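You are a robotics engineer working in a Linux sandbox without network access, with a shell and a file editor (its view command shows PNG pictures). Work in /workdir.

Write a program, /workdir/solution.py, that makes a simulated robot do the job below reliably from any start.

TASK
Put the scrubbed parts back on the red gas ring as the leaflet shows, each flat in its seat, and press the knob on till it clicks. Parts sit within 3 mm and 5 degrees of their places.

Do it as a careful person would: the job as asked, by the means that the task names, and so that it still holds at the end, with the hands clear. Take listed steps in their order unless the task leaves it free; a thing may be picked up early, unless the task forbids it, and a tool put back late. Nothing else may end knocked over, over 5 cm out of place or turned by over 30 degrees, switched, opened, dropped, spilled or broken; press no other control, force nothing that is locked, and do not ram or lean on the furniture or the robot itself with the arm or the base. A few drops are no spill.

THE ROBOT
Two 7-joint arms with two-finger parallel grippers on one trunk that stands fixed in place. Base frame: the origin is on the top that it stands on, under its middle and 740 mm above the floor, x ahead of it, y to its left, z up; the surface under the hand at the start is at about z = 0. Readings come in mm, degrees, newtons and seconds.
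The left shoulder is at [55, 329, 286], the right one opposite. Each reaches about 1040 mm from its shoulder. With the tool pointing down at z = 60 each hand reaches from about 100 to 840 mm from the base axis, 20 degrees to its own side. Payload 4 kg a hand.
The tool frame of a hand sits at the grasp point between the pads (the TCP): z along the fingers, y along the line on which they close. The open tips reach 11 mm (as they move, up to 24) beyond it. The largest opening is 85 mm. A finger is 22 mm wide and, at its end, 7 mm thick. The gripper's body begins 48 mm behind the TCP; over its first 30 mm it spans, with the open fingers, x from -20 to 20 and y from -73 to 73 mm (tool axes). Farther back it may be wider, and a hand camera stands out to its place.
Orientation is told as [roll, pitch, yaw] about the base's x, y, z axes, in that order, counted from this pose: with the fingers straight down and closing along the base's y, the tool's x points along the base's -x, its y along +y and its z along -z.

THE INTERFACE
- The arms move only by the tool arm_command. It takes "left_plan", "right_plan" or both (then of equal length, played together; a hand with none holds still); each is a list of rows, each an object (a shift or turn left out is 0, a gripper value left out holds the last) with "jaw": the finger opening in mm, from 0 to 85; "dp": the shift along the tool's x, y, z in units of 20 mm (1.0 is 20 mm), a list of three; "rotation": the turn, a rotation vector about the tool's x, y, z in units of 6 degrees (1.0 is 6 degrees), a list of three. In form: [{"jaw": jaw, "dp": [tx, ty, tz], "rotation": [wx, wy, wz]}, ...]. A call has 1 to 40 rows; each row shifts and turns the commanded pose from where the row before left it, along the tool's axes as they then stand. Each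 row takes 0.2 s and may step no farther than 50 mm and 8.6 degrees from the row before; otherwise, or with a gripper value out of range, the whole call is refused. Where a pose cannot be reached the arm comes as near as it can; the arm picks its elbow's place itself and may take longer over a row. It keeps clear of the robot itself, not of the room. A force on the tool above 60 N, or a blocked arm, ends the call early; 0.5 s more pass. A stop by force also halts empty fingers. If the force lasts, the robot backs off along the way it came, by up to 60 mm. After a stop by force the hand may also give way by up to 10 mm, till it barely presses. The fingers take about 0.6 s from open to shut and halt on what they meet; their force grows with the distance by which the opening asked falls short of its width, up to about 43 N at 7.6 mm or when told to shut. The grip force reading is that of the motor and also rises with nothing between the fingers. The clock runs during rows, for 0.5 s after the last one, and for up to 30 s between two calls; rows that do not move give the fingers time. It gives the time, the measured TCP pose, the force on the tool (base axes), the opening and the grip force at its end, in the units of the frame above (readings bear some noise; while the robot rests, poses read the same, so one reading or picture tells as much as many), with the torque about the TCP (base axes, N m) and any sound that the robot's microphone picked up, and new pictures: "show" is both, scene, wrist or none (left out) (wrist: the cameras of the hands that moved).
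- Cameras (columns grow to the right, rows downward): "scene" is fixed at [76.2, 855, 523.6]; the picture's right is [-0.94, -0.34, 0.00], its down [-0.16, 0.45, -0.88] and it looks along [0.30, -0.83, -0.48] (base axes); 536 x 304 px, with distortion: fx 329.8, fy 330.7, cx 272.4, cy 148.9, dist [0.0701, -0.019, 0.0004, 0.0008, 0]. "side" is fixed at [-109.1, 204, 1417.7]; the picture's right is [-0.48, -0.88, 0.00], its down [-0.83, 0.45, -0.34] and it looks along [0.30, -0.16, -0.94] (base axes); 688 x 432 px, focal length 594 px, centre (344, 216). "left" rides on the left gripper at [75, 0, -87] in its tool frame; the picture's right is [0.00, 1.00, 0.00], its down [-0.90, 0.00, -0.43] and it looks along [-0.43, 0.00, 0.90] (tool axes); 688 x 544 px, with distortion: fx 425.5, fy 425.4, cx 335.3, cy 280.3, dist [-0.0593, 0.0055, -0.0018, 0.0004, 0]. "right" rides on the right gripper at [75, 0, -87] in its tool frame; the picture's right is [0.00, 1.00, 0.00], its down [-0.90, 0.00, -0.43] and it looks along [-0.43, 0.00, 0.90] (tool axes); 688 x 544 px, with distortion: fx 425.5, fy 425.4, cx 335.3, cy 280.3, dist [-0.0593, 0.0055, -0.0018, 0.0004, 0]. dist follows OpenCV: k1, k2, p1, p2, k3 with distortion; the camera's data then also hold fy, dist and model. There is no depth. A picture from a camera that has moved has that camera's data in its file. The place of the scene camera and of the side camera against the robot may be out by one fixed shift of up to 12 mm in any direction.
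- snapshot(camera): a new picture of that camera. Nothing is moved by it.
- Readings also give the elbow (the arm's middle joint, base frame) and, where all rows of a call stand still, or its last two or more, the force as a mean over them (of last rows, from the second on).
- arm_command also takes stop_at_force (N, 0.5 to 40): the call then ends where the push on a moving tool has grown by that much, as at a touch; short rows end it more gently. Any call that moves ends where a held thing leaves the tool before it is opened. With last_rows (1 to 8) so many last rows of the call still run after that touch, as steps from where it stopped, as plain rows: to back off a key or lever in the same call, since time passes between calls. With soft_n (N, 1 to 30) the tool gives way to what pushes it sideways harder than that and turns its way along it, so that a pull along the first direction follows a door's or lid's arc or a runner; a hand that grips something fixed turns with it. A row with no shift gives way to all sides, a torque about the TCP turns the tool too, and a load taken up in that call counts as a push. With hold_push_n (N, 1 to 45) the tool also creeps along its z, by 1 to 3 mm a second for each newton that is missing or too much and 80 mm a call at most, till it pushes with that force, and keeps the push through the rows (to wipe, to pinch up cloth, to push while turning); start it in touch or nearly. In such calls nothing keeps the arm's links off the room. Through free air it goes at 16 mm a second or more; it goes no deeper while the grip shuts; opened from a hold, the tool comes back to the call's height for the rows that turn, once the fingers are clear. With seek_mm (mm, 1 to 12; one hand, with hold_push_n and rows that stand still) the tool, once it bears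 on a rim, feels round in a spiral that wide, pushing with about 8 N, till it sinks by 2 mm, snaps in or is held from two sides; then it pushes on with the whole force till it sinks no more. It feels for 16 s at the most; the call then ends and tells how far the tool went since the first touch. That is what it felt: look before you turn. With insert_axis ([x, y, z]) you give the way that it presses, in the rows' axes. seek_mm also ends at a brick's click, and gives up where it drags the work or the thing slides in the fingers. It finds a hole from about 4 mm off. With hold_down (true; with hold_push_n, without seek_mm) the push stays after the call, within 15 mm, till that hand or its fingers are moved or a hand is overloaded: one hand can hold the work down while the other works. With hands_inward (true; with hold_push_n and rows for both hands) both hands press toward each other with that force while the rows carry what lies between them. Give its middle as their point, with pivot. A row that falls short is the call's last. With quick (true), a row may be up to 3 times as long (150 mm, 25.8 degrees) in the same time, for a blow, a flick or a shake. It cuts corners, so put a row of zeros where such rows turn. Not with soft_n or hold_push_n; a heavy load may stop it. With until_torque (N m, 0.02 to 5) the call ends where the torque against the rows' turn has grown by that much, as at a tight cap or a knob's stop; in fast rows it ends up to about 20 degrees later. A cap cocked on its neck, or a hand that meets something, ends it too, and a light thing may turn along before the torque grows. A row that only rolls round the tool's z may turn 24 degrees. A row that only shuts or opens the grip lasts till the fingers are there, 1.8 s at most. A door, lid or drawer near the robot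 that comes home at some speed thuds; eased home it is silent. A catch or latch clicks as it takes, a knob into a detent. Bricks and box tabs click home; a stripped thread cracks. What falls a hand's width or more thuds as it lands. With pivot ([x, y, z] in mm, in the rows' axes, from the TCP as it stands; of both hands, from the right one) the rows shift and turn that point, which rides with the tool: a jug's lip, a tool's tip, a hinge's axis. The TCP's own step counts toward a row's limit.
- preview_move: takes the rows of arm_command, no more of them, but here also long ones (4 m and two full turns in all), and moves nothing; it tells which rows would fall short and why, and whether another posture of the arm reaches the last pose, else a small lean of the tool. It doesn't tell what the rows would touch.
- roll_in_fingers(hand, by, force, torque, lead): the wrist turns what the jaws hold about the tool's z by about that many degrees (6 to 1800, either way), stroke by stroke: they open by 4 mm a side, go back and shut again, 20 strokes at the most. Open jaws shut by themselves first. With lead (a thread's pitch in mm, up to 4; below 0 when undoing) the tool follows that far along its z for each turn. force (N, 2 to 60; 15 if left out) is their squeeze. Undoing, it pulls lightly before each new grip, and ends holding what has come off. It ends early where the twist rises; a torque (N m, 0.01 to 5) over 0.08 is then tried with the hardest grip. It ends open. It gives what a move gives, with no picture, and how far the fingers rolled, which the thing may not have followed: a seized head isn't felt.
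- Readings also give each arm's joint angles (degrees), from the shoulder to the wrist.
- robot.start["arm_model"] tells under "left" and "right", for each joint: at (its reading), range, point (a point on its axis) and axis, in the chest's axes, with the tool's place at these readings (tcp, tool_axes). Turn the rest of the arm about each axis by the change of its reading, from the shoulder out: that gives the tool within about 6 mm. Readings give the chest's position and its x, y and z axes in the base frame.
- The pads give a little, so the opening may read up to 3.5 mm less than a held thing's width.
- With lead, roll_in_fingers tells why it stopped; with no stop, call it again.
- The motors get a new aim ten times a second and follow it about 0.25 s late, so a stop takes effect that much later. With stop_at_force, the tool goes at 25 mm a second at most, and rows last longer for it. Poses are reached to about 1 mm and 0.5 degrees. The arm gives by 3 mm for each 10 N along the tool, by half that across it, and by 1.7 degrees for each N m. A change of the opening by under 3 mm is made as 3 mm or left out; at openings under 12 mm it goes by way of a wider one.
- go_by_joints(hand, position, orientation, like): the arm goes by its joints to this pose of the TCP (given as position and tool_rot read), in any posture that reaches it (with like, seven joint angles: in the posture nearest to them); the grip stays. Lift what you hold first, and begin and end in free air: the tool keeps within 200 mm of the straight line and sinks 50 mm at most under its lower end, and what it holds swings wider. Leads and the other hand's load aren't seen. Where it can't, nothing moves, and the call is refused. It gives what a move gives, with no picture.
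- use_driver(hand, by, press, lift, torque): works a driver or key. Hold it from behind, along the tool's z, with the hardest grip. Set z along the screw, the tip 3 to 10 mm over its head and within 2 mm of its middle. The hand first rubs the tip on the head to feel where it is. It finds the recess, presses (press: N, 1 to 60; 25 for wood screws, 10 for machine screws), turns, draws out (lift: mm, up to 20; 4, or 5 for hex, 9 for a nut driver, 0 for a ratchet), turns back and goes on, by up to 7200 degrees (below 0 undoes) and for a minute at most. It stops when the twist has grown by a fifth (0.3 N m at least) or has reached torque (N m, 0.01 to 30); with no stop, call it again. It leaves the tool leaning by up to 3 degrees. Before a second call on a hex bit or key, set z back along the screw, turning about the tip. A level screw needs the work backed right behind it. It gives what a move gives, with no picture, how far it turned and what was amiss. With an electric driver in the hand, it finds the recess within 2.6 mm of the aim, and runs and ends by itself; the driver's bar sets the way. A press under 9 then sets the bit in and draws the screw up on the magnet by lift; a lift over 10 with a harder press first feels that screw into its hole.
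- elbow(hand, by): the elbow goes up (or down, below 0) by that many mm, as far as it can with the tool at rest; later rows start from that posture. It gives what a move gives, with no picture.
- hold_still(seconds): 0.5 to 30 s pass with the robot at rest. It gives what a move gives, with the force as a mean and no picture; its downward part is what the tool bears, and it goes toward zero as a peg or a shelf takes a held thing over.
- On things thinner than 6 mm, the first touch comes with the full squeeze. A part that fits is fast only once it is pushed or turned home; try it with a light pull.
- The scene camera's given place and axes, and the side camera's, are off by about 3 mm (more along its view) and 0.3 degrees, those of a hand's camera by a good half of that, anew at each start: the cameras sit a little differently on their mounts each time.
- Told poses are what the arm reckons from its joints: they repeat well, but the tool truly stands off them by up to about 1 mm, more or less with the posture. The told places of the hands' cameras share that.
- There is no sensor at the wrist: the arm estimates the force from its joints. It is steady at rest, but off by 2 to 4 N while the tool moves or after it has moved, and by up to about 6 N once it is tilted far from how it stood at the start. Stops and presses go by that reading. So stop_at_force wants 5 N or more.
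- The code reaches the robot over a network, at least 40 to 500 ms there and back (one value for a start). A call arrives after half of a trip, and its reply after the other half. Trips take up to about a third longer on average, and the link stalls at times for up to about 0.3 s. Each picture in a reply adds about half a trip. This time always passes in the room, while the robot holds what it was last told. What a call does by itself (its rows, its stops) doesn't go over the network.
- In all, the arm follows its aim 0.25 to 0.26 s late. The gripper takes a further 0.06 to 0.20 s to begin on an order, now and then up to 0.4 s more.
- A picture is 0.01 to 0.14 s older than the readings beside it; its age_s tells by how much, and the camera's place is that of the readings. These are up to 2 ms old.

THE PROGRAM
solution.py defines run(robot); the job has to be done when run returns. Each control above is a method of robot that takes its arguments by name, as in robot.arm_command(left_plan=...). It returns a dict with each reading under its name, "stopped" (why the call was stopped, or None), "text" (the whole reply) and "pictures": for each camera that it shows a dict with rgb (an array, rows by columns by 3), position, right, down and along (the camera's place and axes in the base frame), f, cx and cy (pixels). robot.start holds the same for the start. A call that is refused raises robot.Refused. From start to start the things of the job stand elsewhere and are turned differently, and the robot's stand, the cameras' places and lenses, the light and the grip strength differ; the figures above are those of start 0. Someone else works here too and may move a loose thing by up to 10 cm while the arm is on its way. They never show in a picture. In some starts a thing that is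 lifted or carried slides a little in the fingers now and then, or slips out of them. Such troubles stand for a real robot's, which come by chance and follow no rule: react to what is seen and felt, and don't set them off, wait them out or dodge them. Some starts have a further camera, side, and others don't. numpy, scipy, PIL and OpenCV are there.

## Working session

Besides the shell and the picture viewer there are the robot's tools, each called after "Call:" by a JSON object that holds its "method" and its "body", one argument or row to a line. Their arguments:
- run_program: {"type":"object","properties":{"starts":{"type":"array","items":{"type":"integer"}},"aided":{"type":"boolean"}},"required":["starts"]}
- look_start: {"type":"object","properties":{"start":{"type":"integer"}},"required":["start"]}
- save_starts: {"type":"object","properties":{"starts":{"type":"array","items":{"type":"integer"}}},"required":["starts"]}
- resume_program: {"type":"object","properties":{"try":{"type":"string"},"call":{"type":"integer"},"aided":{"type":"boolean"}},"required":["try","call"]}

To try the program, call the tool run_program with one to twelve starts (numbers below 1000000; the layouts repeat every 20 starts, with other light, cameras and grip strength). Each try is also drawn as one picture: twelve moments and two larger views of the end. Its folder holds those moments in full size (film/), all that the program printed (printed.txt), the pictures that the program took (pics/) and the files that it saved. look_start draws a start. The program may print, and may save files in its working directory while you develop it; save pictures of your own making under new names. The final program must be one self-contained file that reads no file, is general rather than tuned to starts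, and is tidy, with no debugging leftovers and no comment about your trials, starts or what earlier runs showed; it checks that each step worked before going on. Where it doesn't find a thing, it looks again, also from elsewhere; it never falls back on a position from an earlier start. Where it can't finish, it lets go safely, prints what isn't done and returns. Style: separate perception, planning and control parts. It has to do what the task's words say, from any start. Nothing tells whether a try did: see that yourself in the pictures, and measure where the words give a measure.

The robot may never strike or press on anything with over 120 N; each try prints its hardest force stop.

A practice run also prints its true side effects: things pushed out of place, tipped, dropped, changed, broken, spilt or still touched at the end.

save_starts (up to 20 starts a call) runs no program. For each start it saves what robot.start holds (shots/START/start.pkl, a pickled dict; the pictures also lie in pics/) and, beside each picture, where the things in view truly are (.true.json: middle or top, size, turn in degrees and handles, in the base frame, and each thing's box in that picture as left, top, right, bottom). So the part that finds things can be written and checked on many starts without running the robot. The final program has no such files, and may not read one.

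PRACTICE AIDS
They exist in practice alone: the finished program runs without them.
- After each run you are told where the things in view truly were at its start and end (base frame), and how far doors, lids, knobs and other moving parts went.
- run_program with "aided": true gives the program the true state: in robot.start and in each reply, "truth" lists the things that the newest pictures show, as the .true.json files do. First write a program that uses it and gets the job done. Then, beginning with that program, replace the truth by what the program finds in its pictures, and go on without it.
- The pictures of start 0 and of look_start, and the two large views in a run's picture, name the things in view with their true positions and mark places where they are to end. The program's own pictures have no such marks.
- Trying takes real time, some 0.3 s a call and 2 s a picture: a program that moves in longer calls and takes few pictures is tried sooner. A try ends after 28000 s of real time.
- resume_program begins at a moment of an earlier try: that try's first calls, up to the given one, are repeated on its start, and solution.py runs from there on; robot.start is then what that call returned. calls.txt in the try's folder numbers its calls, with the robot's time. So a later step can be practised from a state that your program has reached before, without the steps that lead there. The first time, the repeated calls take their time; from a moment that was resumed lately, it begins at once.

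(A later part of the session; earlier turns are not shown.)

```bash
cd /workdir; cat dev/p3_*.py
```

```text
# ----------------------------------------------------------------------------------------------
# Perception: fitting the edges of a shape to pictures
# ----------------------------------------------------------------------------------------------

SECTORS = 6  # classes of the directions of edges


class View:
    """One picture of a hand camera, with the hand as it stood."""

    def __init__(self, picture, tool, opening, mount):
        axes = np.column_stack([picture["right"], picture["down"], picture["along"]])
        self.told = pose(picture["position"], Rotation.from_matrix(axes).as_matrix())
        self.camera = self.told @ mount
        self.tool, self.gripper = tool, gripper_bars(opening)
        self.focal = float(picture["f"]), float(picture.get("fy", picture["f"]))
        self.centre = float(picture["cx"]), float(picture["cy"])
        self.lens = [float(term) for term in picture.get("dist", np.zeros(5))]
        self.rgb = cv2.GaussianBlur(picture["rgb"].astype(np.float32), (0, 0), 0.7)
        mix = np.array([(0.33, 0.34, 0.33), (0.35, 0, -0.35), (-0.2, 0.4, -0.2)], np.float32)
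        self.channels = self.rgb @ mix.T
        slopes = np.linalg.norm(np.diff(self.channels[:320], axis=1), axis=2)
        self.faint = 0.9 * np.median(slopes) + 0.004 * np.median(self.channels[:320, :, 0])
        self.blank = np.zeros(self.rgb.shape[:2], np.uint8)
        self._grain = {}

    def without(self, bodies):
        """The same view with those edges blanked out that these things account for."""
        view = copy(self)
        view.blank, view._grain = self.blank.copy(), {}
        for body in bodies:
            points, tangents, _ = self.edges_of(*body, [other for other in bodies if other is not body])
            if len(points):
                borne = self.edges_across(self.project(points), self.normals(points, tangents), 2)[1].max(axis=1) > 0.3
                strokes = np.stack([self.project(points + step * tangents) for step in (-3, 3)], axis=1)
                cv2.polylines(view.blank, list(np.rint(strokes[borne]).astype(np.int32)), False, 1, thickness=4)
        return view

    def project(self, points):
        return self.pixels_of(*apply(inverse(self.camera), points).T)

    def pixels_of(self, right, down, depth):
        """Where points given in the camera's axes appear."""
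        x, y = (np.clip(offset / np.maximum(depth, 1), -2, 2) for offset in (right, down))
        (k1, k2, p1, p2, k3), (fx, fy), (cx, cy) = self.lens, self.focal, self.centre
        r2 = x * x + y * y
        gain = 1 + r2 * (k1 + r2 * (k2 + r2 * k3)) + 2 * (p1 * y + p2 * x)
        return np.stack([(x * gain + p2 * r2) * fx + cx, (y * gain + p1 * r2) * fy + cy], axis=-1)

    def shows(self, points, others=()):
        """Which points are in the picture and hidden neither by the fingers nor by other things."""
        pixels, eye = self.project(points), self.camera[:3, 3]
        seen = ((pixels > 5) & (pixels < np.array(self.rgb.shape[1::-1]) - 6)).all(axis=1)
        seen[seen] = self.blank[tuple(np.rint(pixels[seen]).astype(int).T[::-1])] == 0
        lifted = points + 1.5 * unit(eye - points)
        to_tool = inverse(self.tool)
        for bar in self.gripper:
            for dx, dy in ((-1, -1), (1, 1), (-1, 1), (1, -1)):
                seen &= ~bar.blocks(apply(to_tool, eye), apply(to_tool, points) + (dx, dy, 0))
        for shape, place in others:
            seen &= ~shape.blocks(apply(inverse(place), eye), apply(inverse(place), lifted))
        return seen

    def edges_of(self, shape, place, others=()):
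        """Visible edge points of a shape: place, direction and weight of each."""
        weights = shape.edge_weights(apply(inverse(place), self.camera[:3, 3]))
        index = np.flatnonzero(weights)
        index = index[self.shows(apply(place, shape.points[index]), others)]
        return apply(place, shape.points[index]), shape.tangents[index] @ place[:3, :3].T, weights[index]

    def tint(self, shape, place, others):
        """How yellow and how bright a shape looks, against the picture at large; None if it is out of sight."""
        eye = apply(inverse(place), self.camera[:3, 3])
        points = apply(place, shape.skin[~shape.blocks(eye, shape.skin + 0.5 * unit(eye - shape.skin))])
        points = points[self.shows(points, others)]
        if len(points) < 10:
            return None
        colour = np.median(sample(self.rgb, self.project(points)[None])[0], axis=0)
        red, _, blue = (colour + 1) / (np.median(self.rgb[:320:4, ::4], axis=(0, 1)) + 1)
        return (red - blue) / (red + blue), colour.mean() / np.percentile(self.channels[::4, ::4, 0], 90)

    def normals(self, points, tangents):
        along = unit(self.project(points + 0.1 * tangents) - self.project(points))
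        return np.stack([-along[..., 1], along[..., 0]], axis=-1)

    def edges_across(self, pixels, normals, span):
        """Along each normal: the offsets at which the picture has edges, and how clear they are."""
        steps = np.arange(-span - 2, span + 3)
        tangents = np.stack([normals[:, 1], -normals[:, 0]], axis=1)
        line = pixels[:, None] + steps[:, None] * normals[:, None]
        colour = np.mean([sample(self.channels, line + k * tangents[:, None]) for k in (-1.5, 0, 1.5)], axis=0)
        slope = np.linalg.norm(colour[:, 2:] - colour[:, :-2], axis=2) / 2
        before, here, after = slope[:, :-2], slope[:, 1:-1], slope[:, 2:]
        peak = (here > before) & (here >= after)
        offsets = steps[2:-2] + peak * 0.5 * (before - after) / np.minimum(before - 2 * here + after, -1e-6)
        return offsets, peak * here ** 2 / (here ** 2 + (2 * self.faint) ** 2)

    def grain(self, blur):
        """Edge direction at each pixel, as a vector at twice its angle that is 1 long on clear edges."""
        if blur not in self._grain:
            smooth = cv2.GaussianBlur(self.channels, (0, 0), 1.0)
            gy, gx = np.gradient(smooth, axis=(0, 1))
            xx, yy, xy = (gx * gx).sum(2), (gy * gy).sum(2), (gx * gy).sum(2)
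            field = np.dstack([xx - yy, 2 * xy]) / (xx + yy + np.float32(2.5 * self.faint) ** 2)[..., None]
            self._grain[blur] = cv2.GaussianBlur(field * (1 - self.blank[..., None]), (0, 0), blur)
        return self._grain[blur]


def sample(image, pixels):
    return cv2.remap(image, pixels.astype(np.float32), None, cv2.INTER_LINEAR)


def sector_of(normals):
    return (np.arctan2(normals[:, 1], normals[:, 0]) / np.pi * SECTORS // 1).astype(int) % SECTORS


@dataclass
class Fit:
    place: np.ndarray
    score: float          # share of the visible edges that the pictures bear out
    proof: float          # the same, but each picture and each direction of edge counts alike
    information: np.ndarray


def moved(place, step):
    """A pose shifted by step[:3] and turned about its own origin by step[3:], in the base's axes."""
    return pose(place[:3, 3] + step[:3], turn(step[3:]) @ place[:3, :3])


def step_between(start, end):
    spin = Rotation.from_matrix(end[:3, :3] @ start[:3, :3].T).as_rotvec(degrees=True)
    return np.concatenate([end[:3, 3] - start[:3, 3], spin])


class EdgeMatch:
    """Picture edges near the edges of a posed shape, and how these move with the pose."""

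    def __init__(self, bodies, pivot, views, others, span):
        rows = []
        for number, view in enumerate(views):
            for body in bodies:
                points, tangents, weights = view.edges_of(*body, [*others, *(b for b in bodies if b is not body)])
                if len(points) == 0:
                    continue
                pixels, normals = view.project(points), view.normals(points, tangents)
                pull = np.stack([((view.project(points + 0.1 * axis) - pixels) * normals).sum(1) * 10
                                 for axis in np.eye(3)], axis=1)
                slopes = np.hstack([pull, np.radians(np.cross(points - pivot, pull))])
                rows.append((slopes, weights, number * SECTORS + sector_of(normals), *view.edges_across(pixels, normals, span)))
        rows = rows or [(np.zeros((1, 6)), np.zeros(1), np.zeros(1, int), np.zeros((1, 1)), np.zeros((1, 1)))]
        self.slopes, self.weights, self.groups, self.offsets, self.clarity = map(np.concatenate, zip(*rows))
        self.span = span

    def nearest(self, step, width):
        """For each edge point after the step: the way to the best picture edge, and its worth."""
        gaps = self.offsets - (self.slopes @ step)[:, None]
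        worth = self.clarity * np.exp(-0.5 * (gaps / width) ** 2)
        best = np.arange(len(gaps)), worth.argmax(axis=1)
        return gaps[best], worth[best]

    def best_step(self, spread, prior_step, prior, width):
        """Random search, drawing in on its best steps."""
        grid = np.arange(-self.span, self.span + 0.25, 0.5)
        keep = slice(None, None, 1 + len(self.weights) // 400)
        table = np.stack([(self.clarity[keep] * np.exp(-0.5 * ((self.offsets[keep] - g) / width) ** 2)).max(axis=1)
                          for g in grid], axis=1)
        weights = self.weights[keep] * keep.step
        rng, rows = np.random.default_rng(0), np.arange(len(table))
        steps = np.vstack([np.zeros(6), rng.normal(size=(2500, 6)) * spread])
        for shrink in (0.4, 0.25, 0.15, 0.08, 0):
            cells = np.clip(np.rint((steps @ self.slopes[keep].T + self.span) * 2), 0, len(grid) - 1).astype(int)
            gain = table[rows, cells] @ weights - 0.5 * (((steps - prior_step) / prior) ** 2).sum(axis=1)
            best = steps[np.argsort(-gain)[:25]]
            steps = np.vstack([best, np.repeat(best, 30, axis=0) + rng.normal(size=(750, 6)) * spread * shrink])
        return best[0]

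    def settle(self, step, prior_step, prior, widths):
        """Robust least squares from the given step on."""
        for width in widths:
            gaps, worth = self.nearest(step, width)
            weighted = self.slopes.T * (worth * self.weights)
            information = weighted @ self.slopes
            step = step + np.linalg.solve(information + np.diag(prior ** -2), weighted @ gaps + (prior_step - step) / prior ** 2)
        return step, information


def fit_shape(shape, guess, spread, views, others=(), riders=()):
    """The pose near guess that suits the views best.

    spread: how far off the guess may be (shift, then turn, in the base's axes).
    others: (shape, pose) of things that may hide it. riders: (shape, pose on it) of things that move with it.
    """
    spread = np.maximum(np.array(spread, float), 1e-3)
    scale = max(view.focal[0] / np.linalg.norm(view.camera[:3, 3] - guess[:3, 3]) for view in views)
    wander = np.hypot(spread[:3].max(), np.radians(spread[3:].max()) * np.abs(shape.points).max())
    place = guess
    for share in (1.0, 0.35, 0.0):
        bodies = [(shape, place), *((rider, place @ on) for rider, on in riders)]
        match = EdgeMatch(bodies, place[:3, 3], views, others, int(np.clip(2.2 * share * wander * scale, 4, 36)))
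        home, step = step_between(place, guess), np.zeros(6)
        if share:
            step = match.best_step(spread * share, home, spread, max(1.0, 0.12 * share * wander * scale))
        step, information = match.settle(step, home, spread, (1.5, 1.2, 1.0, 0.8, 0.8, 0.8))
        place = moved(place, step)
    borne, seen = (np.bincount(match.groups, weights, len(views) * SECTORS)
                   for weights in (match.nearest(step, 0.9)[1] * match.weights, match.weights))
    return Fit(place, borne.sum() / max(seen.sum(), 20.0), np.mean((borne + 0.4) / (seen + 2)), information)


def votes_for(shape, view, attitude, spots, blur):
    """How well the picture's edges suit a posed shape when it is shifted to each of some close spots."""
    middle = spots.mean(axis=0)
    chosen = np.flatnonzero(shape.edge_weights(apply(inverse(attitude), view.camera[:3, 3] - middle)) > 0.35)
    chosen = chosen[np.linspace(0, len(chosen) - 1, 70).astype(int)]
    points = apply(attitude, shape.points[chosen])
    normals = view.normals(points + middle, shape.tangents[chosen] @ attitude[:3, :3].T)
    (nx, ny), sectors = normals.T, sector_of(normals)
    weights = 1 / (np.bincount(sectors)[sectors] + 4.0)
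    origins, arms = apply(inverse(view.camera), spots).T, (points @ view.camera[:3, :3]).T
    field = sample(view.grain(blur), view.pixels_of(*(np.float32(origins[:, :, None]) + np.float32(arms[:, None]))))
    return (field[..., 0] * (nx * nx - ny * ny) + field[..., 1] * 2 * nx * ny) @ weights / weights.sum()


def scan(shape, views, centre, reach, attitudes, count=4, pitch=4.0, blur=1.5):
    """The likeliest poses of a shape within reach of centre; attitudes are its poses over the origin."""
    ticks = np.arange(-reach, reach + pitch / 2, pitch)
    spots = np.dstack([*np.meshgrid(centre[0] + ticks, centre[1] + ticks, indexing="ij"), np.zeros((len(ticks),) * 2)])
    votes = np.zeros((len(attitudes), len(ticks), len(ticks)))
    strips = np.array_split(np.arange(len(ticks)), max(1, round(reach / 50)))
    for view, (index, attitude), rows, columns in product(views, enumerate(attitudes), strips, strips):
        tile = np.ix_(rows, columns)
        votes[index][tile] += votes_for(shape, view, attitude, spots[tile].reshape(-1, 3), blur).reshape(len(rows), -1)
    best, which = votes.max(axis=0), votes.argmax(axis=0)
    peaks = sorted(zip(*np.nonzero(best == maximum_filter(best, size=5))), key=lambda cell: -best[cell])
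    return [shifted(attitudes[which[cell]], spots[cell]) for cell in peaks[:count]]


def along_sight(shape, guess, view, views):
    """A guess made from one view, moved along that line of sight to where all the views agree best."""
    sight = unit(guess[:3, 3] - view.camera[:3, 3])
    shifts = np.array([sight * depth + (x, y, 0) for depth in range(-30, 31, 3) for x in (-2, 0, 2) for y in (-2, 0, 2)])
    return shifted(guess, shifts[sum(votes_for(shape, other, guess, shifts, 2.5) for other in views).argmax()])


def calibrate(views, guess):
    """How a camera truly sits on its hand, from its views of the gas ring; and where that stands."""
    fits = [(view, fit_shape(GAS_RING, guess, (4, 4, 2.5, 0.4, 0.4, 1), [view])) for view in views]
    fits = [(view, fit) for view, fit in fits if fit.score > 0.4]
    slack = np.diag(np.array([0.5, 0.5, 0.5, 0.08, 0.08, 0.08]) ** 2)
    scales = [np.linalg.cholesky(np.linalg.inv(np.linalg.inv(fit.information + 1e-3 * np.eye(6)) + slack)).T for _, fit in fits]
    prior = np.array([2, 2, 2, 0.25, 0.25, 0.25, 50, 50, 0.6, 0.1, 0.1, 20])

    def misfit(steps):
        mount, ring = moved(np.eye(4), steps[:6]), moved(guess, steps[6:])
        gaps = [scale @ step_between(view.camera @ inverse(view.told @ mount) @ ring, fit.place)
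                for (view, fit), scale in zip(fits, scales)]
        return np.concatenate([*gaps, steps / prior])

    steps = least_squares(misfit, np.zeros(12), loss="soft_l1", f_scale=2).x
    return moved(np.eye(4), steps[:6]), moved(guess, steps[6:]), len(fits)
```

```bash
cd /workdir; cat dev/p4_*.py
```

```text
# ----------------------------------------------------------------------------------------------
# Perception: where everything is
# ----------------------------------------------------------------------------------------------

CLEAR, SURE, LIKELY = 0.65, 0.45, 0.3  # scores of fits
FLAT = ((0, 1), (180, 1))              # tilts of a part, each with the number of directions to try
ASKEW = ((12, 6), (25, 10), (38, 12), (52, 12), (70, 12), (90, 12), (155, 8), (168, 6))


def nearby(bodies, place):
    return [body for body in bodies if gap_between(body[1], place) < 330]


def ways_to_lie(kind, tilts):
    """Poses of a part over the origin, with its lowest point at height 0."""
    spins = range(0, 90, 6 if kind is SUPPORT else 30) if kind.square else [0]
    for tilt, count in tilts:
        for direction, spin in product(np.arange(count) * 360 / count, spins):
            axes = turn(heading(direction) * tilt) @ turn(UP * spin)
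            yield pose(-UP * (kind.shape.skin @ axes[2]).min(), axes)


def misfit(kind, on_ring):
    """How far a part is off its seat: sideways, in height anywhere on it, and in its turn."""
    rise = apply(on_ring, kind.shape.skin)[:, 2] - kind.shape.skin[:, 2] - kind.seat[2]
    return np.array([np.linalg.norm(on_ring[:2, 3] - kind.seat[:2]), np.abs(rise).max(),
                     abs(wrap(yaw_of(on_ring), 90)) * kind.square])


class Scene:
    def __init__(self):
        self.ring = None
        self.trays = []
        self.stands = []
        self.loose = {}       # kind: pose in the base's axes
        self.seated = {}      # kind: pose in the gas ring's axes
        self.last_seen = {}   # kind: position, of parts that are neither
        self.clicked = False  # the knob has

    def missing(self):
        return [kind for kind in LEAFLET_ORDER if kind not in self.loose and kind not in self.seated]

    def place_of(self, kind):
        return self.ring @ self.seated[kind] if kind in self.seated else self.loose.get(kind)

    def is_on_ring(self, kind):
        place = self.place_of(kind)
        return place is not None and gap_between(place, self.ring) < 70 + kind.radius and place[2, 3] > PLATE - 20

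    def forget(self, kind, place):
        self.loose.pop(kind, None)
        self.seated.pop(kind, None)
        self.last_seen[kind] = place[:3, 3]

    def play_of(self, kind):
        """How far a seated part sits off its exact place."""
        return self.seated[kind][:3, 3] - kind.seat if kind else np.zeros(3)

    def bodies(self, without=None):
        return [(GAS_RING, self.ring), *((TRAY, tray) for tray in self.trays), *((BASE_STAND, stand) for stand in self.stands),
                *((kind.shape, self.place_of(kind)) for kind in (*self.seated, *self.loose) if kind is not without)]

    def obstacles(self, without, position, reach):
        points = np.concatenate([apply(place, shape.skin) for shape, place in self.bodies(without)])
        return points[np.linalg.norm(points[:, :2] - position[:2], axis=1) < reach]

    def floor_at(self, position):
        """The height of the gas ring's plate, a tray's floor or the table there."""
        x, y, _ = apply(inverse(self.ring), position)
        if -163 < x < 120 and abs(y) < 127:
            return PLATE
        in_tray = any((np.abs(apply(inverse(tray), position)[:2]) < TRAY_REACH).all() for tray in self.trays)
        return TRAY_FLOOR if in_tray else 0.0

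    def find_ring(self, view, centre, yaws):
        guesses = scan(GAS_RING, [view], centre, 150, [upright(0, 0, 0, yaw) for yaw in yaws])
        riders = [(kind.shape, on_ring) for kind, on_ring in self.seated.items()]
        hiding = [(kind.shape, place) for kind, place in self.loose.items()]
        fits = [fit_shape(GAS_RING, guess, (4, 4, 1.5, 0.2, 0.2, 3), [view], hiding, riders) for guess in guesses]
        best = max(fits, key=lambda fit: fit.score)
        if best.score > SURE:
            self.ring = upright(*best.place[:2, 3], 0, yaw_of(best.place))
        return best.score > SURE

    def see_ring(self, views, held=()):
        """The gas ring as these pictures have it."""
        return fit_shape(GAS_RING, self.ring, (1.5, 1.5, 0.8, 0.15, 0.15, 0.4), views, nearby([*held, *self.bodies()[1:]], self.ring))

    def find_tray(self, views, centre):
        attitudes = [upright(0, 0, 0, yaw_of(self.ring) + yaw) for yaw in range(-30, 31, 3)]
        fits = [fit_shape(TRAY, guess, (3, 3, 1, 0, 0, 2), views) for guess in scan(TRAY, views, centre, 100, attitudes)]
        best = max(fits, key=lambda fit: fit.score)
        if best.score > 0.35:
            self.trays = [tray for tray in self.trays if gap_between(tray, best.place) > 200] + [best.place]

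    def fit_part(self, kind, guess, spread, views):
        """spread: how far off the guess may be sideways, in height, in tilt and, if that shows, in its turn."""
        sideways, height, tilt, spin = spread
        spin = spin if kind.square else tilt * sine(tilt_of(guess))
        return fit_shape(kind.shape, guess, (sideways, sideways, height, tilt, tilt, spin), views,
                         nearby(self.bodies(without=kind), guess))

    def is_believable(self, kind, fit, views):
        """A fit shows this kind if it has its colour, rests on something and isn't a known part taken for it."""
        tints = [tint for view in views if (tint := view.tint(kind.shape, fit.place, nearby(self.bodies(kind), fit.place)))]
        yellow, bright = np.median(tints or [(0, 1)], axis=0)
        if (yellow > 0.3) != (kind.colour == "brass") or (kind.colour == "black" and bright > 0.55):
            return False
        skin, top = apply(fit.place, kind.shape.skin), apply(fit.place, UP * kind.height)
        lowest = skin[skin[:, 2].argmin()]
        height = lowest[2] - self.floor_at(lowest)
        if height < -6 or (height > 6 and cKDTree(skin).query(self.obstacles(kind, top, 400))[0].min(initial=99) > 7):
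            return False
        for other in (*self.seated, *self.loose):
            place = self.place_of(other)
            alike = (other.colour == "brass") == (kind.colour == "brass") and 0.7 < other.radius / kind.radius < 1.4
            if other is not kind and alike and np.linalg.norm(apply(place, UP * other.height) - top) < 14:
                if self.fit_part(other, place, (1, 0.5, 0.5, 1), views).score > fit.score:
                    return False
        return True

    def book(self, kind, place):
        """Note where a loose part is. A round one is taken to be turned as its tray is."""
        tray = min(self.trays, key=lambda tray: gap_between(tray, place), default=self.ring)
        self.loose[kind] = place if kind.square else place @ upright(0, 0, 0, yaw_of(tray) - yaw_of(place))
        if kind is BASE and not self.stands:
            self.stands.append(place)

    def find_upright(self, kinds, views, centre, reach):
        """Look for parts that stand upright near centre; the best fits have the first claim."""
        found = []
        for kind in kinds:
            yaws = range(-45, 45, 5 if kind is SUPPORT else 15) if kind.square else [0]
            attitudes = [upright(0, 0, self.floor_at(centre), yaw_of(self.ring) + yaw) for yaw in yaws]
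            for guess in scan(kind.shape, views, centre, reach, attitudes, pitch=3.0 if kind.radius < 30 else 4.0):
                guess[2, 3] = self.floor_at(guess[:3, 3])
                found.append((kind, self.fit_part(kind, guess, (3, 0.7, 0.3, 3 if kind is SUPPORT else 8), views)))
        booked = set()
        for kind, fit in sorted(found, key=lambda pair: -pair[1].score):
            if fit.score > SURE and kind not in booked and self.is_believable(kind, fit, views):
                self.book(kind, fit.place)
                booked.add(kind)

    def find_fallen(self, kind, views, centre, reach):
        """Look for a part that may lie any way, and on other things."""
        tops = self.obstacles(kind, centre, 1.3 * reach)[:, 2]
        levels = np.arange(3, tops.max(initial=20), 20)
        fits, rests = [], [view.without(self.bodies(kind)) for view in views]
        for tilts in (FLAT, ASKEW):
            attitudes = [shifted(lying, UP * level) for lying in ways_to_lie(kind, tilts) for level in levels]
            for view in rests:
                for guess in scan(kind.shape, [view], centre, reach, attitudes, count=5, blur=2.5):
                    fit = self.fit_part(kind, along_sight(kind.shape, guess, view, rests), (3, 3, 6, 10), rests)
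                    if fit.proof > LIKELY:
                        fit = self.fit_part(kind, fit.place, (1.5, 1.5, 4, 4), rests)
                    if fit.proof > SURE and self.is_believable(kind, fit, views):
                        fits.append(fit)
            best = max(fits, key=lambda fit: fit.proof, default=None)
            if best and best.proof > CLEAR:
                break
        if best:
            self.book(kind, best.place)

    def see_part(self, kind, views):
        """Bring a loose part's pose up to date; False if it isn't there any more."""
        place = self.loose[kind]
        fit = self.fit_part(kind, place, (2.5, 0.7, 0.5, 1.5) if tilt_of(place) < 2 else (2.5, 1.2, 1.5, 1.5), views)
        if fit.score > SURE:
            self.loose[kind] = fit.place
        return fit.score > SURE

    def see_held(self, kind, view, guess, doubt):
        spread = np.array([2, 2, 1, 2, 2, 1.5 if kind.square else 0]) * doubt
        return fit_shape(kind.shape, guess, spread, [view])

    def check_seat(self, kind, guess, views):
        """Measure a part against the gas ring, and book it as seated, loose or missing."""
        self.forget(kind, guess)
        fit = self.fit_part(kind, guess, (2, 1.5, 2, 2), views)
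        if fit.score < LIKELY:
            return
        self.loose[kind] = fit.place
        ring = self.see_ring(views)
        on_ring = inverse(ring.place) @ fit.place
        if ring.score > LIKELY and (misfit(kind, on_ring) < (2.5, 2.5, 3.5)).all() and (self.clicked or kind is not KNOB):
            del self.loose[kind]
            self.seated[kind] = upright(*on_ring[:2, 3], kind.seat[2], yaw_of(on_ring))

    def check_seats(self, views):
        """Measure the parts that are at their seats, unless a seated part lies on them and vouches for them."""
        for kind in LEAFLET_ORDER[::-1]:
            place = self.place_of(kind)
            at_seat = place is not None and (misfit(kind, inverse(self.ring) @ place) < 5).all()
            if at_seat and not (kind in self.seated and any(other.host is kind for other in self.seated)):
                self.check_seat(kind, place, views)
```

```bash
cd /workdir; cat dev/p5_*.py dev/p6_*.py
```

```text
# ----------------------------------------------------------------------------------------------
# Planning: how to hold a part so that the hand fits in at both ends of its way
# ----------------------------------------------------------------------------------------------

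ROOM = 5.0        # the clearance that the hand should keep
OVERTURNED = 115  # a part that is tilted farther is taken from its underside


@dataclass
class Transfer:
    kind: Kind
    hand: "Hand"
    grip: Grip
    take: np.ndarray         # the tool's pose on the part as the fingers shut
    hold: np.ndarray         # the part's pose in the tool's axes once they have squared it up
    opening: float           # of the fingers before they shut
    goal: np.ndarray = None  # where the part is to go, in the gas ring's axes

    @property
    def part(self):
        return self.hand.tool @ self.hold

    @property
    def depth(self):
        """How far the fingers reach down the part."""
        return self.kind.height - self.grip.floor

    def tool_over(self, ring, offset):
        """The tool's pose that holds the part level, this far from its goal."""
        return ring @ shifted(self.goal, offset) @ inverse(self.hold)


def viewpoint(target, distance, pitch, yaw):
    """The tool's pose from which its camera sees target clear of the fingers."""
    axes = tool_axes(0, pitch, yaw)
    camera = pose(axes=axes) @ CAMERA_IN_TOOL
    return pose(np.array(target) - distance * unit(camera[:3, :3] @ (0, -0.15, 1)) - camera[:3, 3], axes)


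def tool_yaw(tool):
    return np.degrees(np.arctan2(-tool[0, 1], tool[1, 1]))


def strain(hand, tool):
    """0 where the arm is at ease, more near its limits, infinite beyond them."""
    wrist = tool[:3, 3] - WRIST_TO_TCP * tool[:3, 2] - hand.shoulder
    span, bearing = np.linalg.norm(wrist), np.degrees(np.arctan2(wrist[1], wrist[0]))
    twist = hand.side * (tool_yaw(tool) - bearing) % 360
    slant = 180 - tilt_of(tool)
    if not (256 < span < 700 and 15 < twist < 250 and slant < 55 and abs(bearing) < 100):
        return np.inf
    rise = np.degrees(np.arcsin(wrist[2] / span) - np.arccos((FOREARM ** 2 + span ** 2 - UPPER_ARM ** 2) / (2 * FOREARM * span)))
    if (heading(bearing) * sine(90 - rise) + UP * sine(rise)) @ tool[:3, 2] < -0.3:
        return np.inf
    return (max(0, 275 - span) / 20 + max(0, span - 620) / 40 + max(0, 35 - twist) / 20 + max(0, twist - 150) / 50
            + max(0, slant - 20) / 8)


def clearance(tool, opening, obstacles, floor):
    """The least gap between the hand and what stands beside it on its way in; above the fingers it needs more."""
    bars = gripper_bars(opening) + HOUSINGS
    margins = [ROOM if bar.high[2] < 0 else 0 for bar in bars]
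    lowest = min(apply(tool, list(product(*zip(bar.low, bar.high))))[:, 2].min() - margin for bar, margin in zip(bars, margins))
    if lowest < floor - 1:
        return -np.inf
    obstacles = obstacles[obstacles[:, 2] > lowest - 0.4]
    swept = np.concatenate([obstacles + way * step for way in (-UP, tool[:3, 2]) for step in (0, 15, 30, 50)])
    local = apply(inverse(tool), swept[swept[:, 2] > lowest - 15])
    return min(np.linalg.norm(np.maximum(np.maximum(bar.low - local, local - bar.high), 0), axis=1).min(initial=50.0) - margin
               for bar, margin in zip(bars, margins))


def tool_on(grip, spot, pitch, roll):
    """The tool's pose on a part. A steep grip by the middle is moved towards the pads' lower corners."""
    axes = tool_axes(roll, pitch, 0)
    slide = 0 if any(spot) else np.clip(abs(pitch) - 15, 0, 18) / 3
    rise = (PAD_HALF_WIDTH - slide) * sine(abs(pitch)) + (grip.width / 2 + ROOM + 7.5) * sine(abs(roll))
    tips = np.array([*spot, grip.floor + rise]) + axes[:, 0] * slide * np.sign(pitch)
    return pose(tips - axes[:, 2] * fingertip(grip.width), axes)


def grips_on(grip, sound):
    """Ways to take a part: a cost, the tool's pose on it, and that pose once the fingers have squared it up.

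    A sound grip serves to seat the part; the others only to stand it up.
    """
    pitches = range(-grip.lean, grip.lean + 1, 5) if sound else range(-45, 46, 15)
    spins = [upright(0, 0, 0, yaw) for yaw in np.arange(0, 360, grip.step if sound else max(grip.step, 15))]
    for pitch, spot in product(pitches, grip.spots):
        outward = -np.sign(spot[1])
        for roll in {0, 3 * outward, 6 * outward} if sound else range(-20, 21, 10):
            cost = abs(pitch) / (6 if pitch > 0 else 4) + max(0, abs(pitch) - grip.lean) / 3 + abs(roll) / 3
            take, squared = tool_on(grip, spot, pitch, roll), tool_on(grip, spot, pitch, 0)
            yield from ((cost, spin @ take, spin @ squared) for spin in spins)


def seats_for(kind, yaw):
    """The ways round that a part may sit, each with a cost for turning it out of line with the gas ring."""
    spins = QUARTERS if kind.square else range(0, 360, 30)
    return [(min(abs(wrap(spin)), 60) / 30, upright(*kind.seat, 90 * round(yaw / 90) + spin)) for spin in spins]


def free_places(kind, scene):
    """Places in the trays where a part can be stood, each with a cost for want of room."""
    places = []
    for tray in scene.trays:
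        spots = apply(tray, list(product(range(-140, 141, 10), range(-100, 101, 10), [TRAY_FLOOR])))
        room = cKDTree(scene.obstacles(kind, tray[:3, 3], 300)[:, :2]).query(spots[:, :2])[0] - kind.radius
        places += [(max(0, 20 - room[i]) / 2, inverse(scene.ring) @ upright(*spots[i], spin))
                   for i in np.argsort(-room)[:40:4] for spin in range(0, 360, 45)]
    return places


def best_goal(plan, scene, goals, limit=np.inf):
    """The cheapest of these goals for a part held as in the plan, and its cost; None if all cost more than limit."""
    options, best = [], None
    for cost, goal in goals:
        place = scene.ring @ goal
        tool = place @ inverse(plan.hold)
        options.append((cost + strain(plan.hand, tool) + max(0, tool[0, 3] - place[0, 3]) / 80, goal, tool))
    for cost, goal, tool in sorted(options, key=lambda option: option[0]):
        if cost >= limit:
            break
        gap = clearance(tool, plan.grip.width + 5, scene.obstacles(plan.kind, tool[:3, 3], 150), -np.inf)
        cost += 2 * max(0, 2.5 - gap)
        if cost < limit:
            best, limit = goal, cost
    return best, limit


def plan_pick(kind, scene, hands, failures, to_seat):
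    """The cheapest way to take a part, and if asked on to its seat; None if there is none.

    failures: (hand, tool pose) of grips that didn't work out.
    """
    place, grip, face = scene.place_of(kind), kind.grip, np.eye(4)
    if tilt_of(place) > OVERTURNED:
        grip, face = kind.under or replace(grip, floor=1.0), pose(UP * kind.height, FINGERS_DOWN)
    options = []
    for lean, take, squared in grips_on(grip, to_seat):
        tool = place @ face @ take
        for hand in hands:
            cost = lean + strain(hand, tool) + max(0, tool[0, 3] - 480) / 30 + 10 * (hand.side * (tool[1, 3] - scene.ring[1, 3]) < -140)
            if cost < np.inf:
                cost += sum(8 for other, failed in failures if other is hand and np.abs(failed - tool)[:3, :3].max() < 0.5
                            and gap_between(failed, tool) < 30)
                options.append((cost, hand, face @ take, face @ squared))
    own = kind.shape.skin[apply(face, kind.shape.skin)[:, 2] > grip.floor - 0.4]
    around = np.vstack([scene.obstacles(kind, place[:3, 3], kind.radius + 120), apply(place, own)])
    seats = seats_for(kind, yaw_of(place) - yaw_of(scene.ring))
    best, least = None, 25.0 if to_seat else np.inf
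    for base_cost, hand, take, squared in sorted(options, key=lambda option: option[0]):
        if base_cost >= least:
            break
        for margin in (ROOM + 0.5, 3.0):
            plan = Transfer(kind, hand, grip, take, inverse(squared), grip.width + 2 * margin)
            gap = clearance(place @ take, plan.opening, around, scene.floor_at((place @ take)[:3, 3]))
            cost = base_cost + 2 * max(0, ROOM - gap) if gap > 1.5 else np.inf
            if to_seat and cost < least:
                plan.goal, more = best_goal(plan, scene, seats, least - cost)
                cost = np.inf if plan.goal is None else cost + more
            if cost < least:
                best, least = plan, cost
    return best


def plan_handover(plan, taker):
    """For a part that is held by its underside: the tool poses of both hands, and the other hand's plan.

    The hands face each other over the gas ring, with their fingers crossed at right angles.
    """
    kind, side = plan.kind, plan.hand.side
    axis = np.array([0.0, -side, 0.0])
    giver_axes = np.column_stack([(-1, 0, 0), np.cross(axis, (-1, 0, 0)), axis]) @ plan.hold[:3, :3]
    lean = np.cross(giver_axes[:, 2], axis)
    place = pose((400, 0, 260), turn(unit(lean) * np.degrees(np.arcsin(np.linalg.norm(lean)))) @ giver_axes)
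    takes = [take for cost, take, _ in grips_on(kind.grip, True) if cost == 0]
    take = max(takes, key=lambda take: (place @ take)[2, 0] - (place @ take)[0, 3] / 1e4)
    return place @ inverse(plan.hold), place @ take, Transfer(kind, taker, kind.grip, take, inverse(take), kind.grip.width + 13)


# ----------------------------------------------------------------------------------------------
# Control: one arm with its gripper and camera
# ----------------------------------------------------------------------------------------------

TRAVEL_HEIGHT = 210.0
TOUCH = 7.0


class Setback(Exception):
    """A step didn't work out and needs another go."""


def rows_between(start, goal, stride, swing=8.0):
    spin, shift = turn_between(start, goal), goal[:3, 3] - start[:3, 3]
    count = max(1, int(np.ceil(max(np.linalg.norm(shift) / stride, np.linalg.norm(spin) / swing))))
    return [{"dp": (shift / count @ start[:3, :3] @ turn(spin * i / count) / 20).tolist(),
             "rotation": (spin / count / 6).tolist()} for i in range(count)]


def at_height(tool, height):
    return shifted(tool, UP * (height - tool[2, 3]))


def backed(tool, distance):
    return shifted(tool, -distance * tool[:3, 2])


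class Hand:
    def __init__(self, robot, name):
        self.robot, self.name = robot, name
        self.side = 1 if name == "left" else -1
        self.shoulder = np.array(robot.start["chest position"]) + robot.start["arm_model"][name]["point"][1]
        self.mount = np.eye(4)
        self.reply = robot.start
        self.heard = ""

    def reading(self, what):
        return self.reply[f"{self.name}_{what}"]

    @property
    def tool(self):
        return pose(self.reading("position"), tool_axes(*self.reading("tool_rot")))

    @property
    def opening(self):
        return self.reading("opening")

    def is_at(self, goal, slack):
        return np.linalg.norm(self.tool[:3, 3] - goal[:3, 3]) < slack and np.linalg.norm(turn_between(self.tool, goal)) < slack

    def move(self, *goals, stride=40.0, jaw=None, rest=0, **options):
        """Straight from goal to goal, at stride mm a row; False if it was stopped. The jaw is set after the first leg."""
        legs = [rows_between(start, goal, stride) for start, goal in zip((self.tool, *goals), goals)]
        rows = [row for leg in legs for row in leg] + [{"dp": [0, 0, 0]} for _ in range(rest)]
        if jaw is not None:
            rows[len(legs[0]) if len(legs) > 1 else 0]["jaw"] = float(jaw)
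        for first in range(0, len(rows), 40):
            self.reply = self.robot.arm_command(**{f"{self.name}_plan": rows[first:first + 40]}, **options)
            self.heard += str(self.reply.get("heard") or "")
            if self.reply["stopped"]:
                return False
        return True

    def go(self, *goals, **options):
        """A move that nothing should stop."""
        if not self.move(*goals, **options):
            raise Setback(self.reply["stopped"])

    def feel(self, *goals, stride=4.0):
        """A slow move that ends at a touch."""
        self.move(*goals, stride=stride, stop_at_force=TOUCH)

    def set_jaw(self, opening):
        self.move(rest=3, jaw=opening)

    def look(self, *goals, **options):
        """Move, come to rest and take a picture."""
        self.go(*goals, rest=1, show="wrist", **options)
        return View(self.reply["pictures"][self.name], self.tool, self.opening, self.mount)

    def way_to(self, goal, height=TRAVEL_HEIGHT):
        """Up, across and down; a wide turn goes round the way that the wrist allows."""
        start = at_height(self.tool, max(height, self.tool[2, 3]))
        end = at_height(goal, max(height, goal[2, 3]))
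        first, last = (wrap(self.side * tool_yaw(tool) - 90) + 90 for tool in (start, end))
        halfway = pose((start[:3, 3] + end[:3, 3]) / 2, tool_axes(0, 0, self.side * (first + last) / 2))
        return [start, *([halfway] if abs(last - first) > 150 else []), end, goal]

    def post(self, y, yaw=80):
        """A pose in free air on this hand's side."""
        return pose((350, self.side * y, 240), tool_axes(0, 0, self.side * yaw))

    def park(self):
        self.move(*self.way_to(self.post(500)))

    def unwind(self):
        """Take up the posture in which the wrist can turn through all the work."""
        position = self.post(380)[:3, 3]
        self.go(pose(position, self.tool[:3, :3]), jaw=85)
        self.reply = self.robot.go_by_joints(hand=self.name, position=position.tolist(), orientation=[0, 0, 70 * self.side],
                                             like=[-15, 12, -10, 115, 0, 55, 110])
```

```bash
cd /workdir; cat dev/p7_*.py
```

```text
# ----------------------------------------------------------------------------------------------
# Control: the job
# ----------------------------------------------------------------------------------------------

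MOST_STEPS = 70
OVERHEAD = ((50, 350, 10, 75), (-45, 350, 10, 105))  # views: offset ahead, distance from the table, pitch, yaw
SLANTED = ((0, 320, -10, 45), (0, 320, -10, 130))
SITES = [(x, y) for x in (240, 450) for y in (-480, -240, 0, 240, 480)]


class Stuck(Exception):
    """The job can't go on."""


class Job:
    def __init__(self, robot):
        self.hands = [Hand(robot, "right"), Hand(robot, "left")]
        self.scene = Scene()
        self.busy = None      # the hand that has the middle of the table
        self.holding = None   # the plan of the part that is in a hand
        self.handled = None   # the part that was handled last
        self.failures = []    # grips that didn't work out
        self.prepared = False
        self.checked = True   # nothing has happened that calls for a look at the seats

    def do(self):
        for _ in range(MOST_STEPS):
            try:
                if not self.step():
                    return
            except Setback as setback:
                print(f"Setback: {setback}")
        raise Stuck("there were too many setbacks")

    def step(self):
        """Do what is needed next; False once all is done."""
        scene = self.scene
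        to_do = [kind for kind in LEAFLET_ORDER if kind not in scene.seated]
        in_the_way = [kind for kind in LEAFLET_ORDER[LEAFLET_ORDER.index(to_do[0]) + 1:]
                      if kind is not KNOB and scene.is_on_ring(kind)] if to_do else []
        if not self.prepared:
            self.prepare()
        elif self.holding:
            self.set_down()
        elif self.handled in scene.missing():
            self.search(self.handled)
        elif not self.checked:
            self.inspect()
        elif not to_do:
            return False
        elif in_the_way:
            self.put_aside(in_the_way[-1])
        elif to_do[0] in scene.missing():
            self.search(to_do[0])
        else:
            self.install(to_do[0])
        return True

    def finish(self):
        """Let go, clear the hands and tell what isn't done."""
        try:
            if self.holding:
                self.set_down()
        except Setback as setback:
            print(f"Setback: {setback}")
        self.call_on(None)
        undone = [kind.name for kind in LEAFLET_ORDER if kind not in self.scene.seated]
        print("Not done: " + ", ".join(undone) if undone else "All parts are seated and the knob has clicked on.")

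    def call_on(self, hand):
        """Give the middle of the table to this hand."""
        if self.busy not in (None, hand):
            self.busy.park()
        self.busy = hand

    # Looking

    def views_of(self, hand, centre, viewpoints):
        self.call_on(hand)
        return [hand.look(*hand.way_to(viewpoint(centre + (ahead, 0, 0), distance - centre[2], pitch, hand.side * yaw)), jaw=85)
                for ahead, distance, pitch, yaw in viewpoints]

    def prepare(self):
        for hand in self.hands[::-1]:
            hand.unwind()
        self.busy = None
        self.find_ring()
        for hand in self.hands:
            self.calibrate(hand)
            self.survey(hand)
        self.prepared = True

    def find_ring(self):
        for x, y, turned in ((350, 50, 24), (400, -80, 48), (400, 180, 48)):
            views = self.views_of(self.hands[0], np.array([x, y, PLATE]), [(0, 370, 10, 0)])
            if self.scene.find_ring(views[0], (x, y), range(-turned, turned + 1, 4)):
                return
        raise Stuck("the gas ring wasn't found")

    def calibrate(self, hand):
        views = self.views_of(hand, apply(self.scene.ring, (-14, 0, PLATE)),
                              ((0, 360, 10, 0), (0, 290, -10, -15), (0, 260, 15, 30), (0, 270, -10, 55), (0, 350, 10, 100)))
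        mount, ring, count = calibrate(views, self.scene.ring)
        if count < 3:
            hand.park()
            raise Setback("the gas ring isn't where it was")
        hand.mount, self.scene.ring = mount, upright(*ring[:2, 3], 0, yaw_of(ring))

    def survey(self, hand):
        """Find the tray on this hand's side and the parts in it."""
        centre = self.scene.ring[:3, 3] + (-15, hand.side * 320, 0)
        views = self.views_of(hand, centre, OVERHEAD)
        self.scene.find_tray(views, centre)
        self.scene.find_upright(self.scene.missing(), views, centre, 210)

    def search(self, kind):
        """Look for a part where it was last seen, then all over the table; note what else has been moved."""
        scene = self.scene
        last = scene.last_seen.get(kind, scene.ring[:3, 3])[:2]
        for x, y in [last, *sorted(SITES, key=lambda site: np.linalg.norm(site - last))]:
            centre = np.array([x, y, scene.floor_at((x, y, 0))])
            views = self.views_of(self.hands[int(y > scene.ring[1, 3])], centre, ((0, 340, 10, 90), *SLANTED))
            close = [other for other, place in scene.loose.items() if np.linalg.norm(place[:2, 3] - (x, y)) < 140]
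            scene.find_upright([other for other in close if not scene.see_part(other, views)], views, centre, 180)
            scene.find_fallen(kind, views, centre, 130)
            if kind in scene.loose:
                return
        raise Stuck(f"the {kind.name} wasn't found")

    def inspect(self):
        views = self.views_of(self.busy, apply(self.scene.ring, (-25, 0, PLATE + 30)), ((0, 330, 10, 90), *SLANTED))
        if self.scene.see_ring(views).score < LIKELY:
            self.find_ring()
        else:
            self.scene.check_seats(views)
            self.checked = True

    def confirm(self, kind, view):
        """See that the part is still where it was, else look for it close by."""
        last = self.scene.loose[kind]
        if not self.scene.see_part(kind, [view]):
            self.scene.forget(kind, last)
            if tilt_of(last) < 2:
                self.scene.find_upright([kind], [view], last[:3, 3], 120)
        if kind not in self.scene.loose or gap_between(self.scene.loose[kind], last) > 4:
            raise Setback(f"the {kind.name} isn't where it was")

    def measure_hold(self, plan, view):
        """Note how the part now lies in the fingers."""
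        if not self.has_hold(plan):
            raise Setback(f"the {plan.kind.name} has slipped")
        for doubt in (1, 3):
            fit = self.scene.see_held(plan.kind, view, plan.part, doubt)
            if fit.score > SURE:
                plan.hold = inverse(plan.hand.tool) @ fit.place
                return
        raise Setback(f"the {plan.kind.name} isn't seen in the fingers")

    def sight(self, plan, *way, **options):
        """Go on, then measure the held part and the gas ring in one picture. Gives the gas ring's pose."""
        view = plan.hand.look(*way, **options)
        self.measure_hold(plan, view)
        ring = self.scene.see_ring([view], [(plan.kind.shape, plan.part)])
        if ring.score < LIKELY:
            raise Setback("the gas ring isn't where it was")
        return ring.place

    # Handling

    def install(self, kind):
        scene = self.scene
        if tilt_of(scene.loose[kind]) > OVERTURNED:
            plan = self.turn_over(kind)
        else:
            plan = plan_pick(kind, scene, self.hands, self.failures, to_seat=True)
            if plan is None:
                return self.put_aside(kind)
            self.pick(plan)
        plan.hand.heard = ""
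        self.lower(plan, self.sight(plan, *self.way_over(plan, kind.entry + 25), stride=25))
        if kind is KNOB:
            self.press(plan)
        guess = plan.part
        scene.check_seat(kind, guess, [self.release(plan)])
        if kind not in scene.seated:
            raise Setback(f"the {kind.name} doesn't sit right")
        self.checked = kind is not KNOB

    def any_grip(self, kind):
        plan = plan_pick(kind, self.scene, self.hands, self.failures, to_seat=False)
        if plan is None:
            raise Stuck(f"the {kind.name} can't be gripped")
        return plan

    def put_aside(self, kind):
        self.pick(self.any_grip(kind))
        self.set_down()

    def has_hold(self, plan):
        return -3 < plan.hand.opening - plan.grip.width < 2.5

    def close_on(self, plan, tool):
        """Feel the last way in to a grip and shut the fingers; back out if that fails."""
        hand = plan.hand
        out = backed(tool, (tool[:3, 3] - hand.tool[:3, 3]) @ tool[:3, 2] - 4)
        hand.feel(out, tool)
        if hand.is_at(tool, 3):
            hand.set_jaw(0)
            if self.has_hold(plan):
                return
            hand.set_jaw(plan.opening)
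        hand.move(backed(out, 20), stride=10)
        self.failures.append((hand, tool))
        raise Setback(f"the fingers got no hold of the {plan.kind.name}")

    def pick(self, plan):
        kind, hand, scene = plan.kind, plan.hand, self.scene
        self.call_on(hand)
        self.handled, scene.loose[kind] = kind, scene.place_of(kind)
        scene.seated.pop(kind, None)
        tool = scene.loose[kind] @ plan.take
        top = scene.obstacles(None, tool[:3, 3], 130)[:, 2].max(initial=80)
        self.confirm(kind, hand.look(*hand.way_to(backed(tool, (tool[2, 3] - top - 50) / tool[2, 2])), jaw=plan.opening))
        self.confirm(kind, hand.look(backed(scene.loose[kind] @ plan.take, (plan.depth + 12) / abs(plan.take[2, 2])), stride=25))
        self.close_on(plan, scene.loose[kind] @ plan.take)
        scene.forget(kind, plan.part)
        self.holding, self.checked = plan, False

    def way_over(self, plan, gap):
        """The way to hold a part this far over its goal, passing just clear of all between."""
        hand, hover = plan.hand, plan.tool_over(self.scene.ring, UP * gap)
        stops = np.linspace(plan.part[:3, 3], (hover @ plan.hold)[:3, 3], 6)
        top = max(self.scene.obstacles(plan.kind, stop, plan.kind.radius + 60)[:, 2].max(initial=0) for stop in stops)
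        hang = max(tool[2, 3] - apply(tool @ plan.hold, plan.kind.shape.skin)[:, 2].min() for tool in (hand.tool, hover))
        return hand.way_to(hover, max(top + 15 + hang, hover[2, 3]))

    def lower(self, plan, ring):
        """Ease a part into its seat; lift it and try again while it lands on a rim or off the middle."""
        kind, hand = plan.kind, plan.hand
        aim = self.scene.play_of(kind.host) / 2
        for _ in range(5):
            ring = self.sight(plan, *(plan.tool_over(ring, aim + UP * (kind.entry + gap)) for gap in (9, 3)), stride=10)
            hand.feel(*(plan.tool_over(ring, aim + UP * height) for height in (kind.entry + 1.5, -1.5)), stride=2)
            if not self.has_hold(plan):
                return
            ring = self.sight(plan)
            if (misfit(kind, inverse(ring) @ plan.part) < (1.7, kind.entry - 4 if kind is KNOB else 2.3, 2.5)).all():
                return
        raise Setback(f"the {kind.name} won't go into its seat")

    def press(self, plan):
        hand = plan.hand
        for force in (30, 40):
            hand.move(shifted(hand.tool, -UP * 24), stride=2, stop_at_force=force)
            self.scene.clicked = "snap" in hand.heard or "click" in hand.heard
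            if self.scene.clicked:
                return
        raise Setback("the knob didn't click")

    def release(self, plan):
        """Let go and rise. Gives a view of where the part was left."""
        hand = plan.hand
        self.scene.forget(plan.kind, plan.part)
        hand.set_jaw(plan.grip.width + 4)
        self.holding = None
        clear = shifted(hand.tool, UP * (plan.depth + 8))
        hand.go(clear, stride=5)
        return hand.look(shifted(clear, UP * 30), jaw=85)

    def set_down(self):
        """Stand the held part in a free place, if it is still in the fingers."""
        plan, scene = self.holding, self.scene
        if plan.hand.opening < 2:
            scene.forget(plan.kind, plan.part)
            self.holding = None
            return
        plan.goal, _ = best_goal(plan, scene, free_places(plan.kind, scene))
        if plan.goal is not None:
            plan.hand.go(*self.way_over(plan, 50), stride=25)
        plan.hand.feel(shifted(plan.hand.tool, -UP * plan.part[2, 3]))
        scene.loose[plan.kind], view = plan.part, self.release(plan)
        scene.loose[plan.kind] = pose(scene.last_seen[plan.kind], plan.part[:3, :3])
        if not scene.see_part(plan.kind, [view]):
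            del scene.loose[plan.kind]

    def turn_over(self, kind):
        """Take an overturned part by its underside and hand it to the other hand, which takes it by its top."""
        first = self.any_grip(kind)
        giver, taker = first.hand, self.hands[first.hand is self.hands[0]]
        self.pick(first)
        self.measure_hold(first, giver.look(*giver.way_to(giver.post(250, 45), 240), stride=25))
        offer, take, second = plan_handover(first, taker)
        giver.go(offer, stride=20)
        taker.go(taker.post(300), backed(take, 110), backed(take, second.depth + 15), stride=20, jaw=second.opening)
        try:
            self.close_on(second, take)
        except Setback:
            taker.go(backed(take, 110), taker.post(500))
            giver.go(giver.post(250, 45), stride=20)
            raise
        giver.set_jaw(first.opening)
        self.holding, self.busy = second, taker
        giver.go(backed(offer, first.depth + 15), stride=5)
        giver.go(backed(offer, 110), giver.post(500))
        taker.go(taker.post(200), stride=20)
        second.goal, _ = best_goal(second, self.scene, seats_for(kind, 0))
        return second


def run(robot):
    job = Job(robot)
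    try:
        job.do()
    except (Stuck, robot.Refused) as reason:
        print(f"Stopped: {reason}")
    finally:
        job.finish()
```

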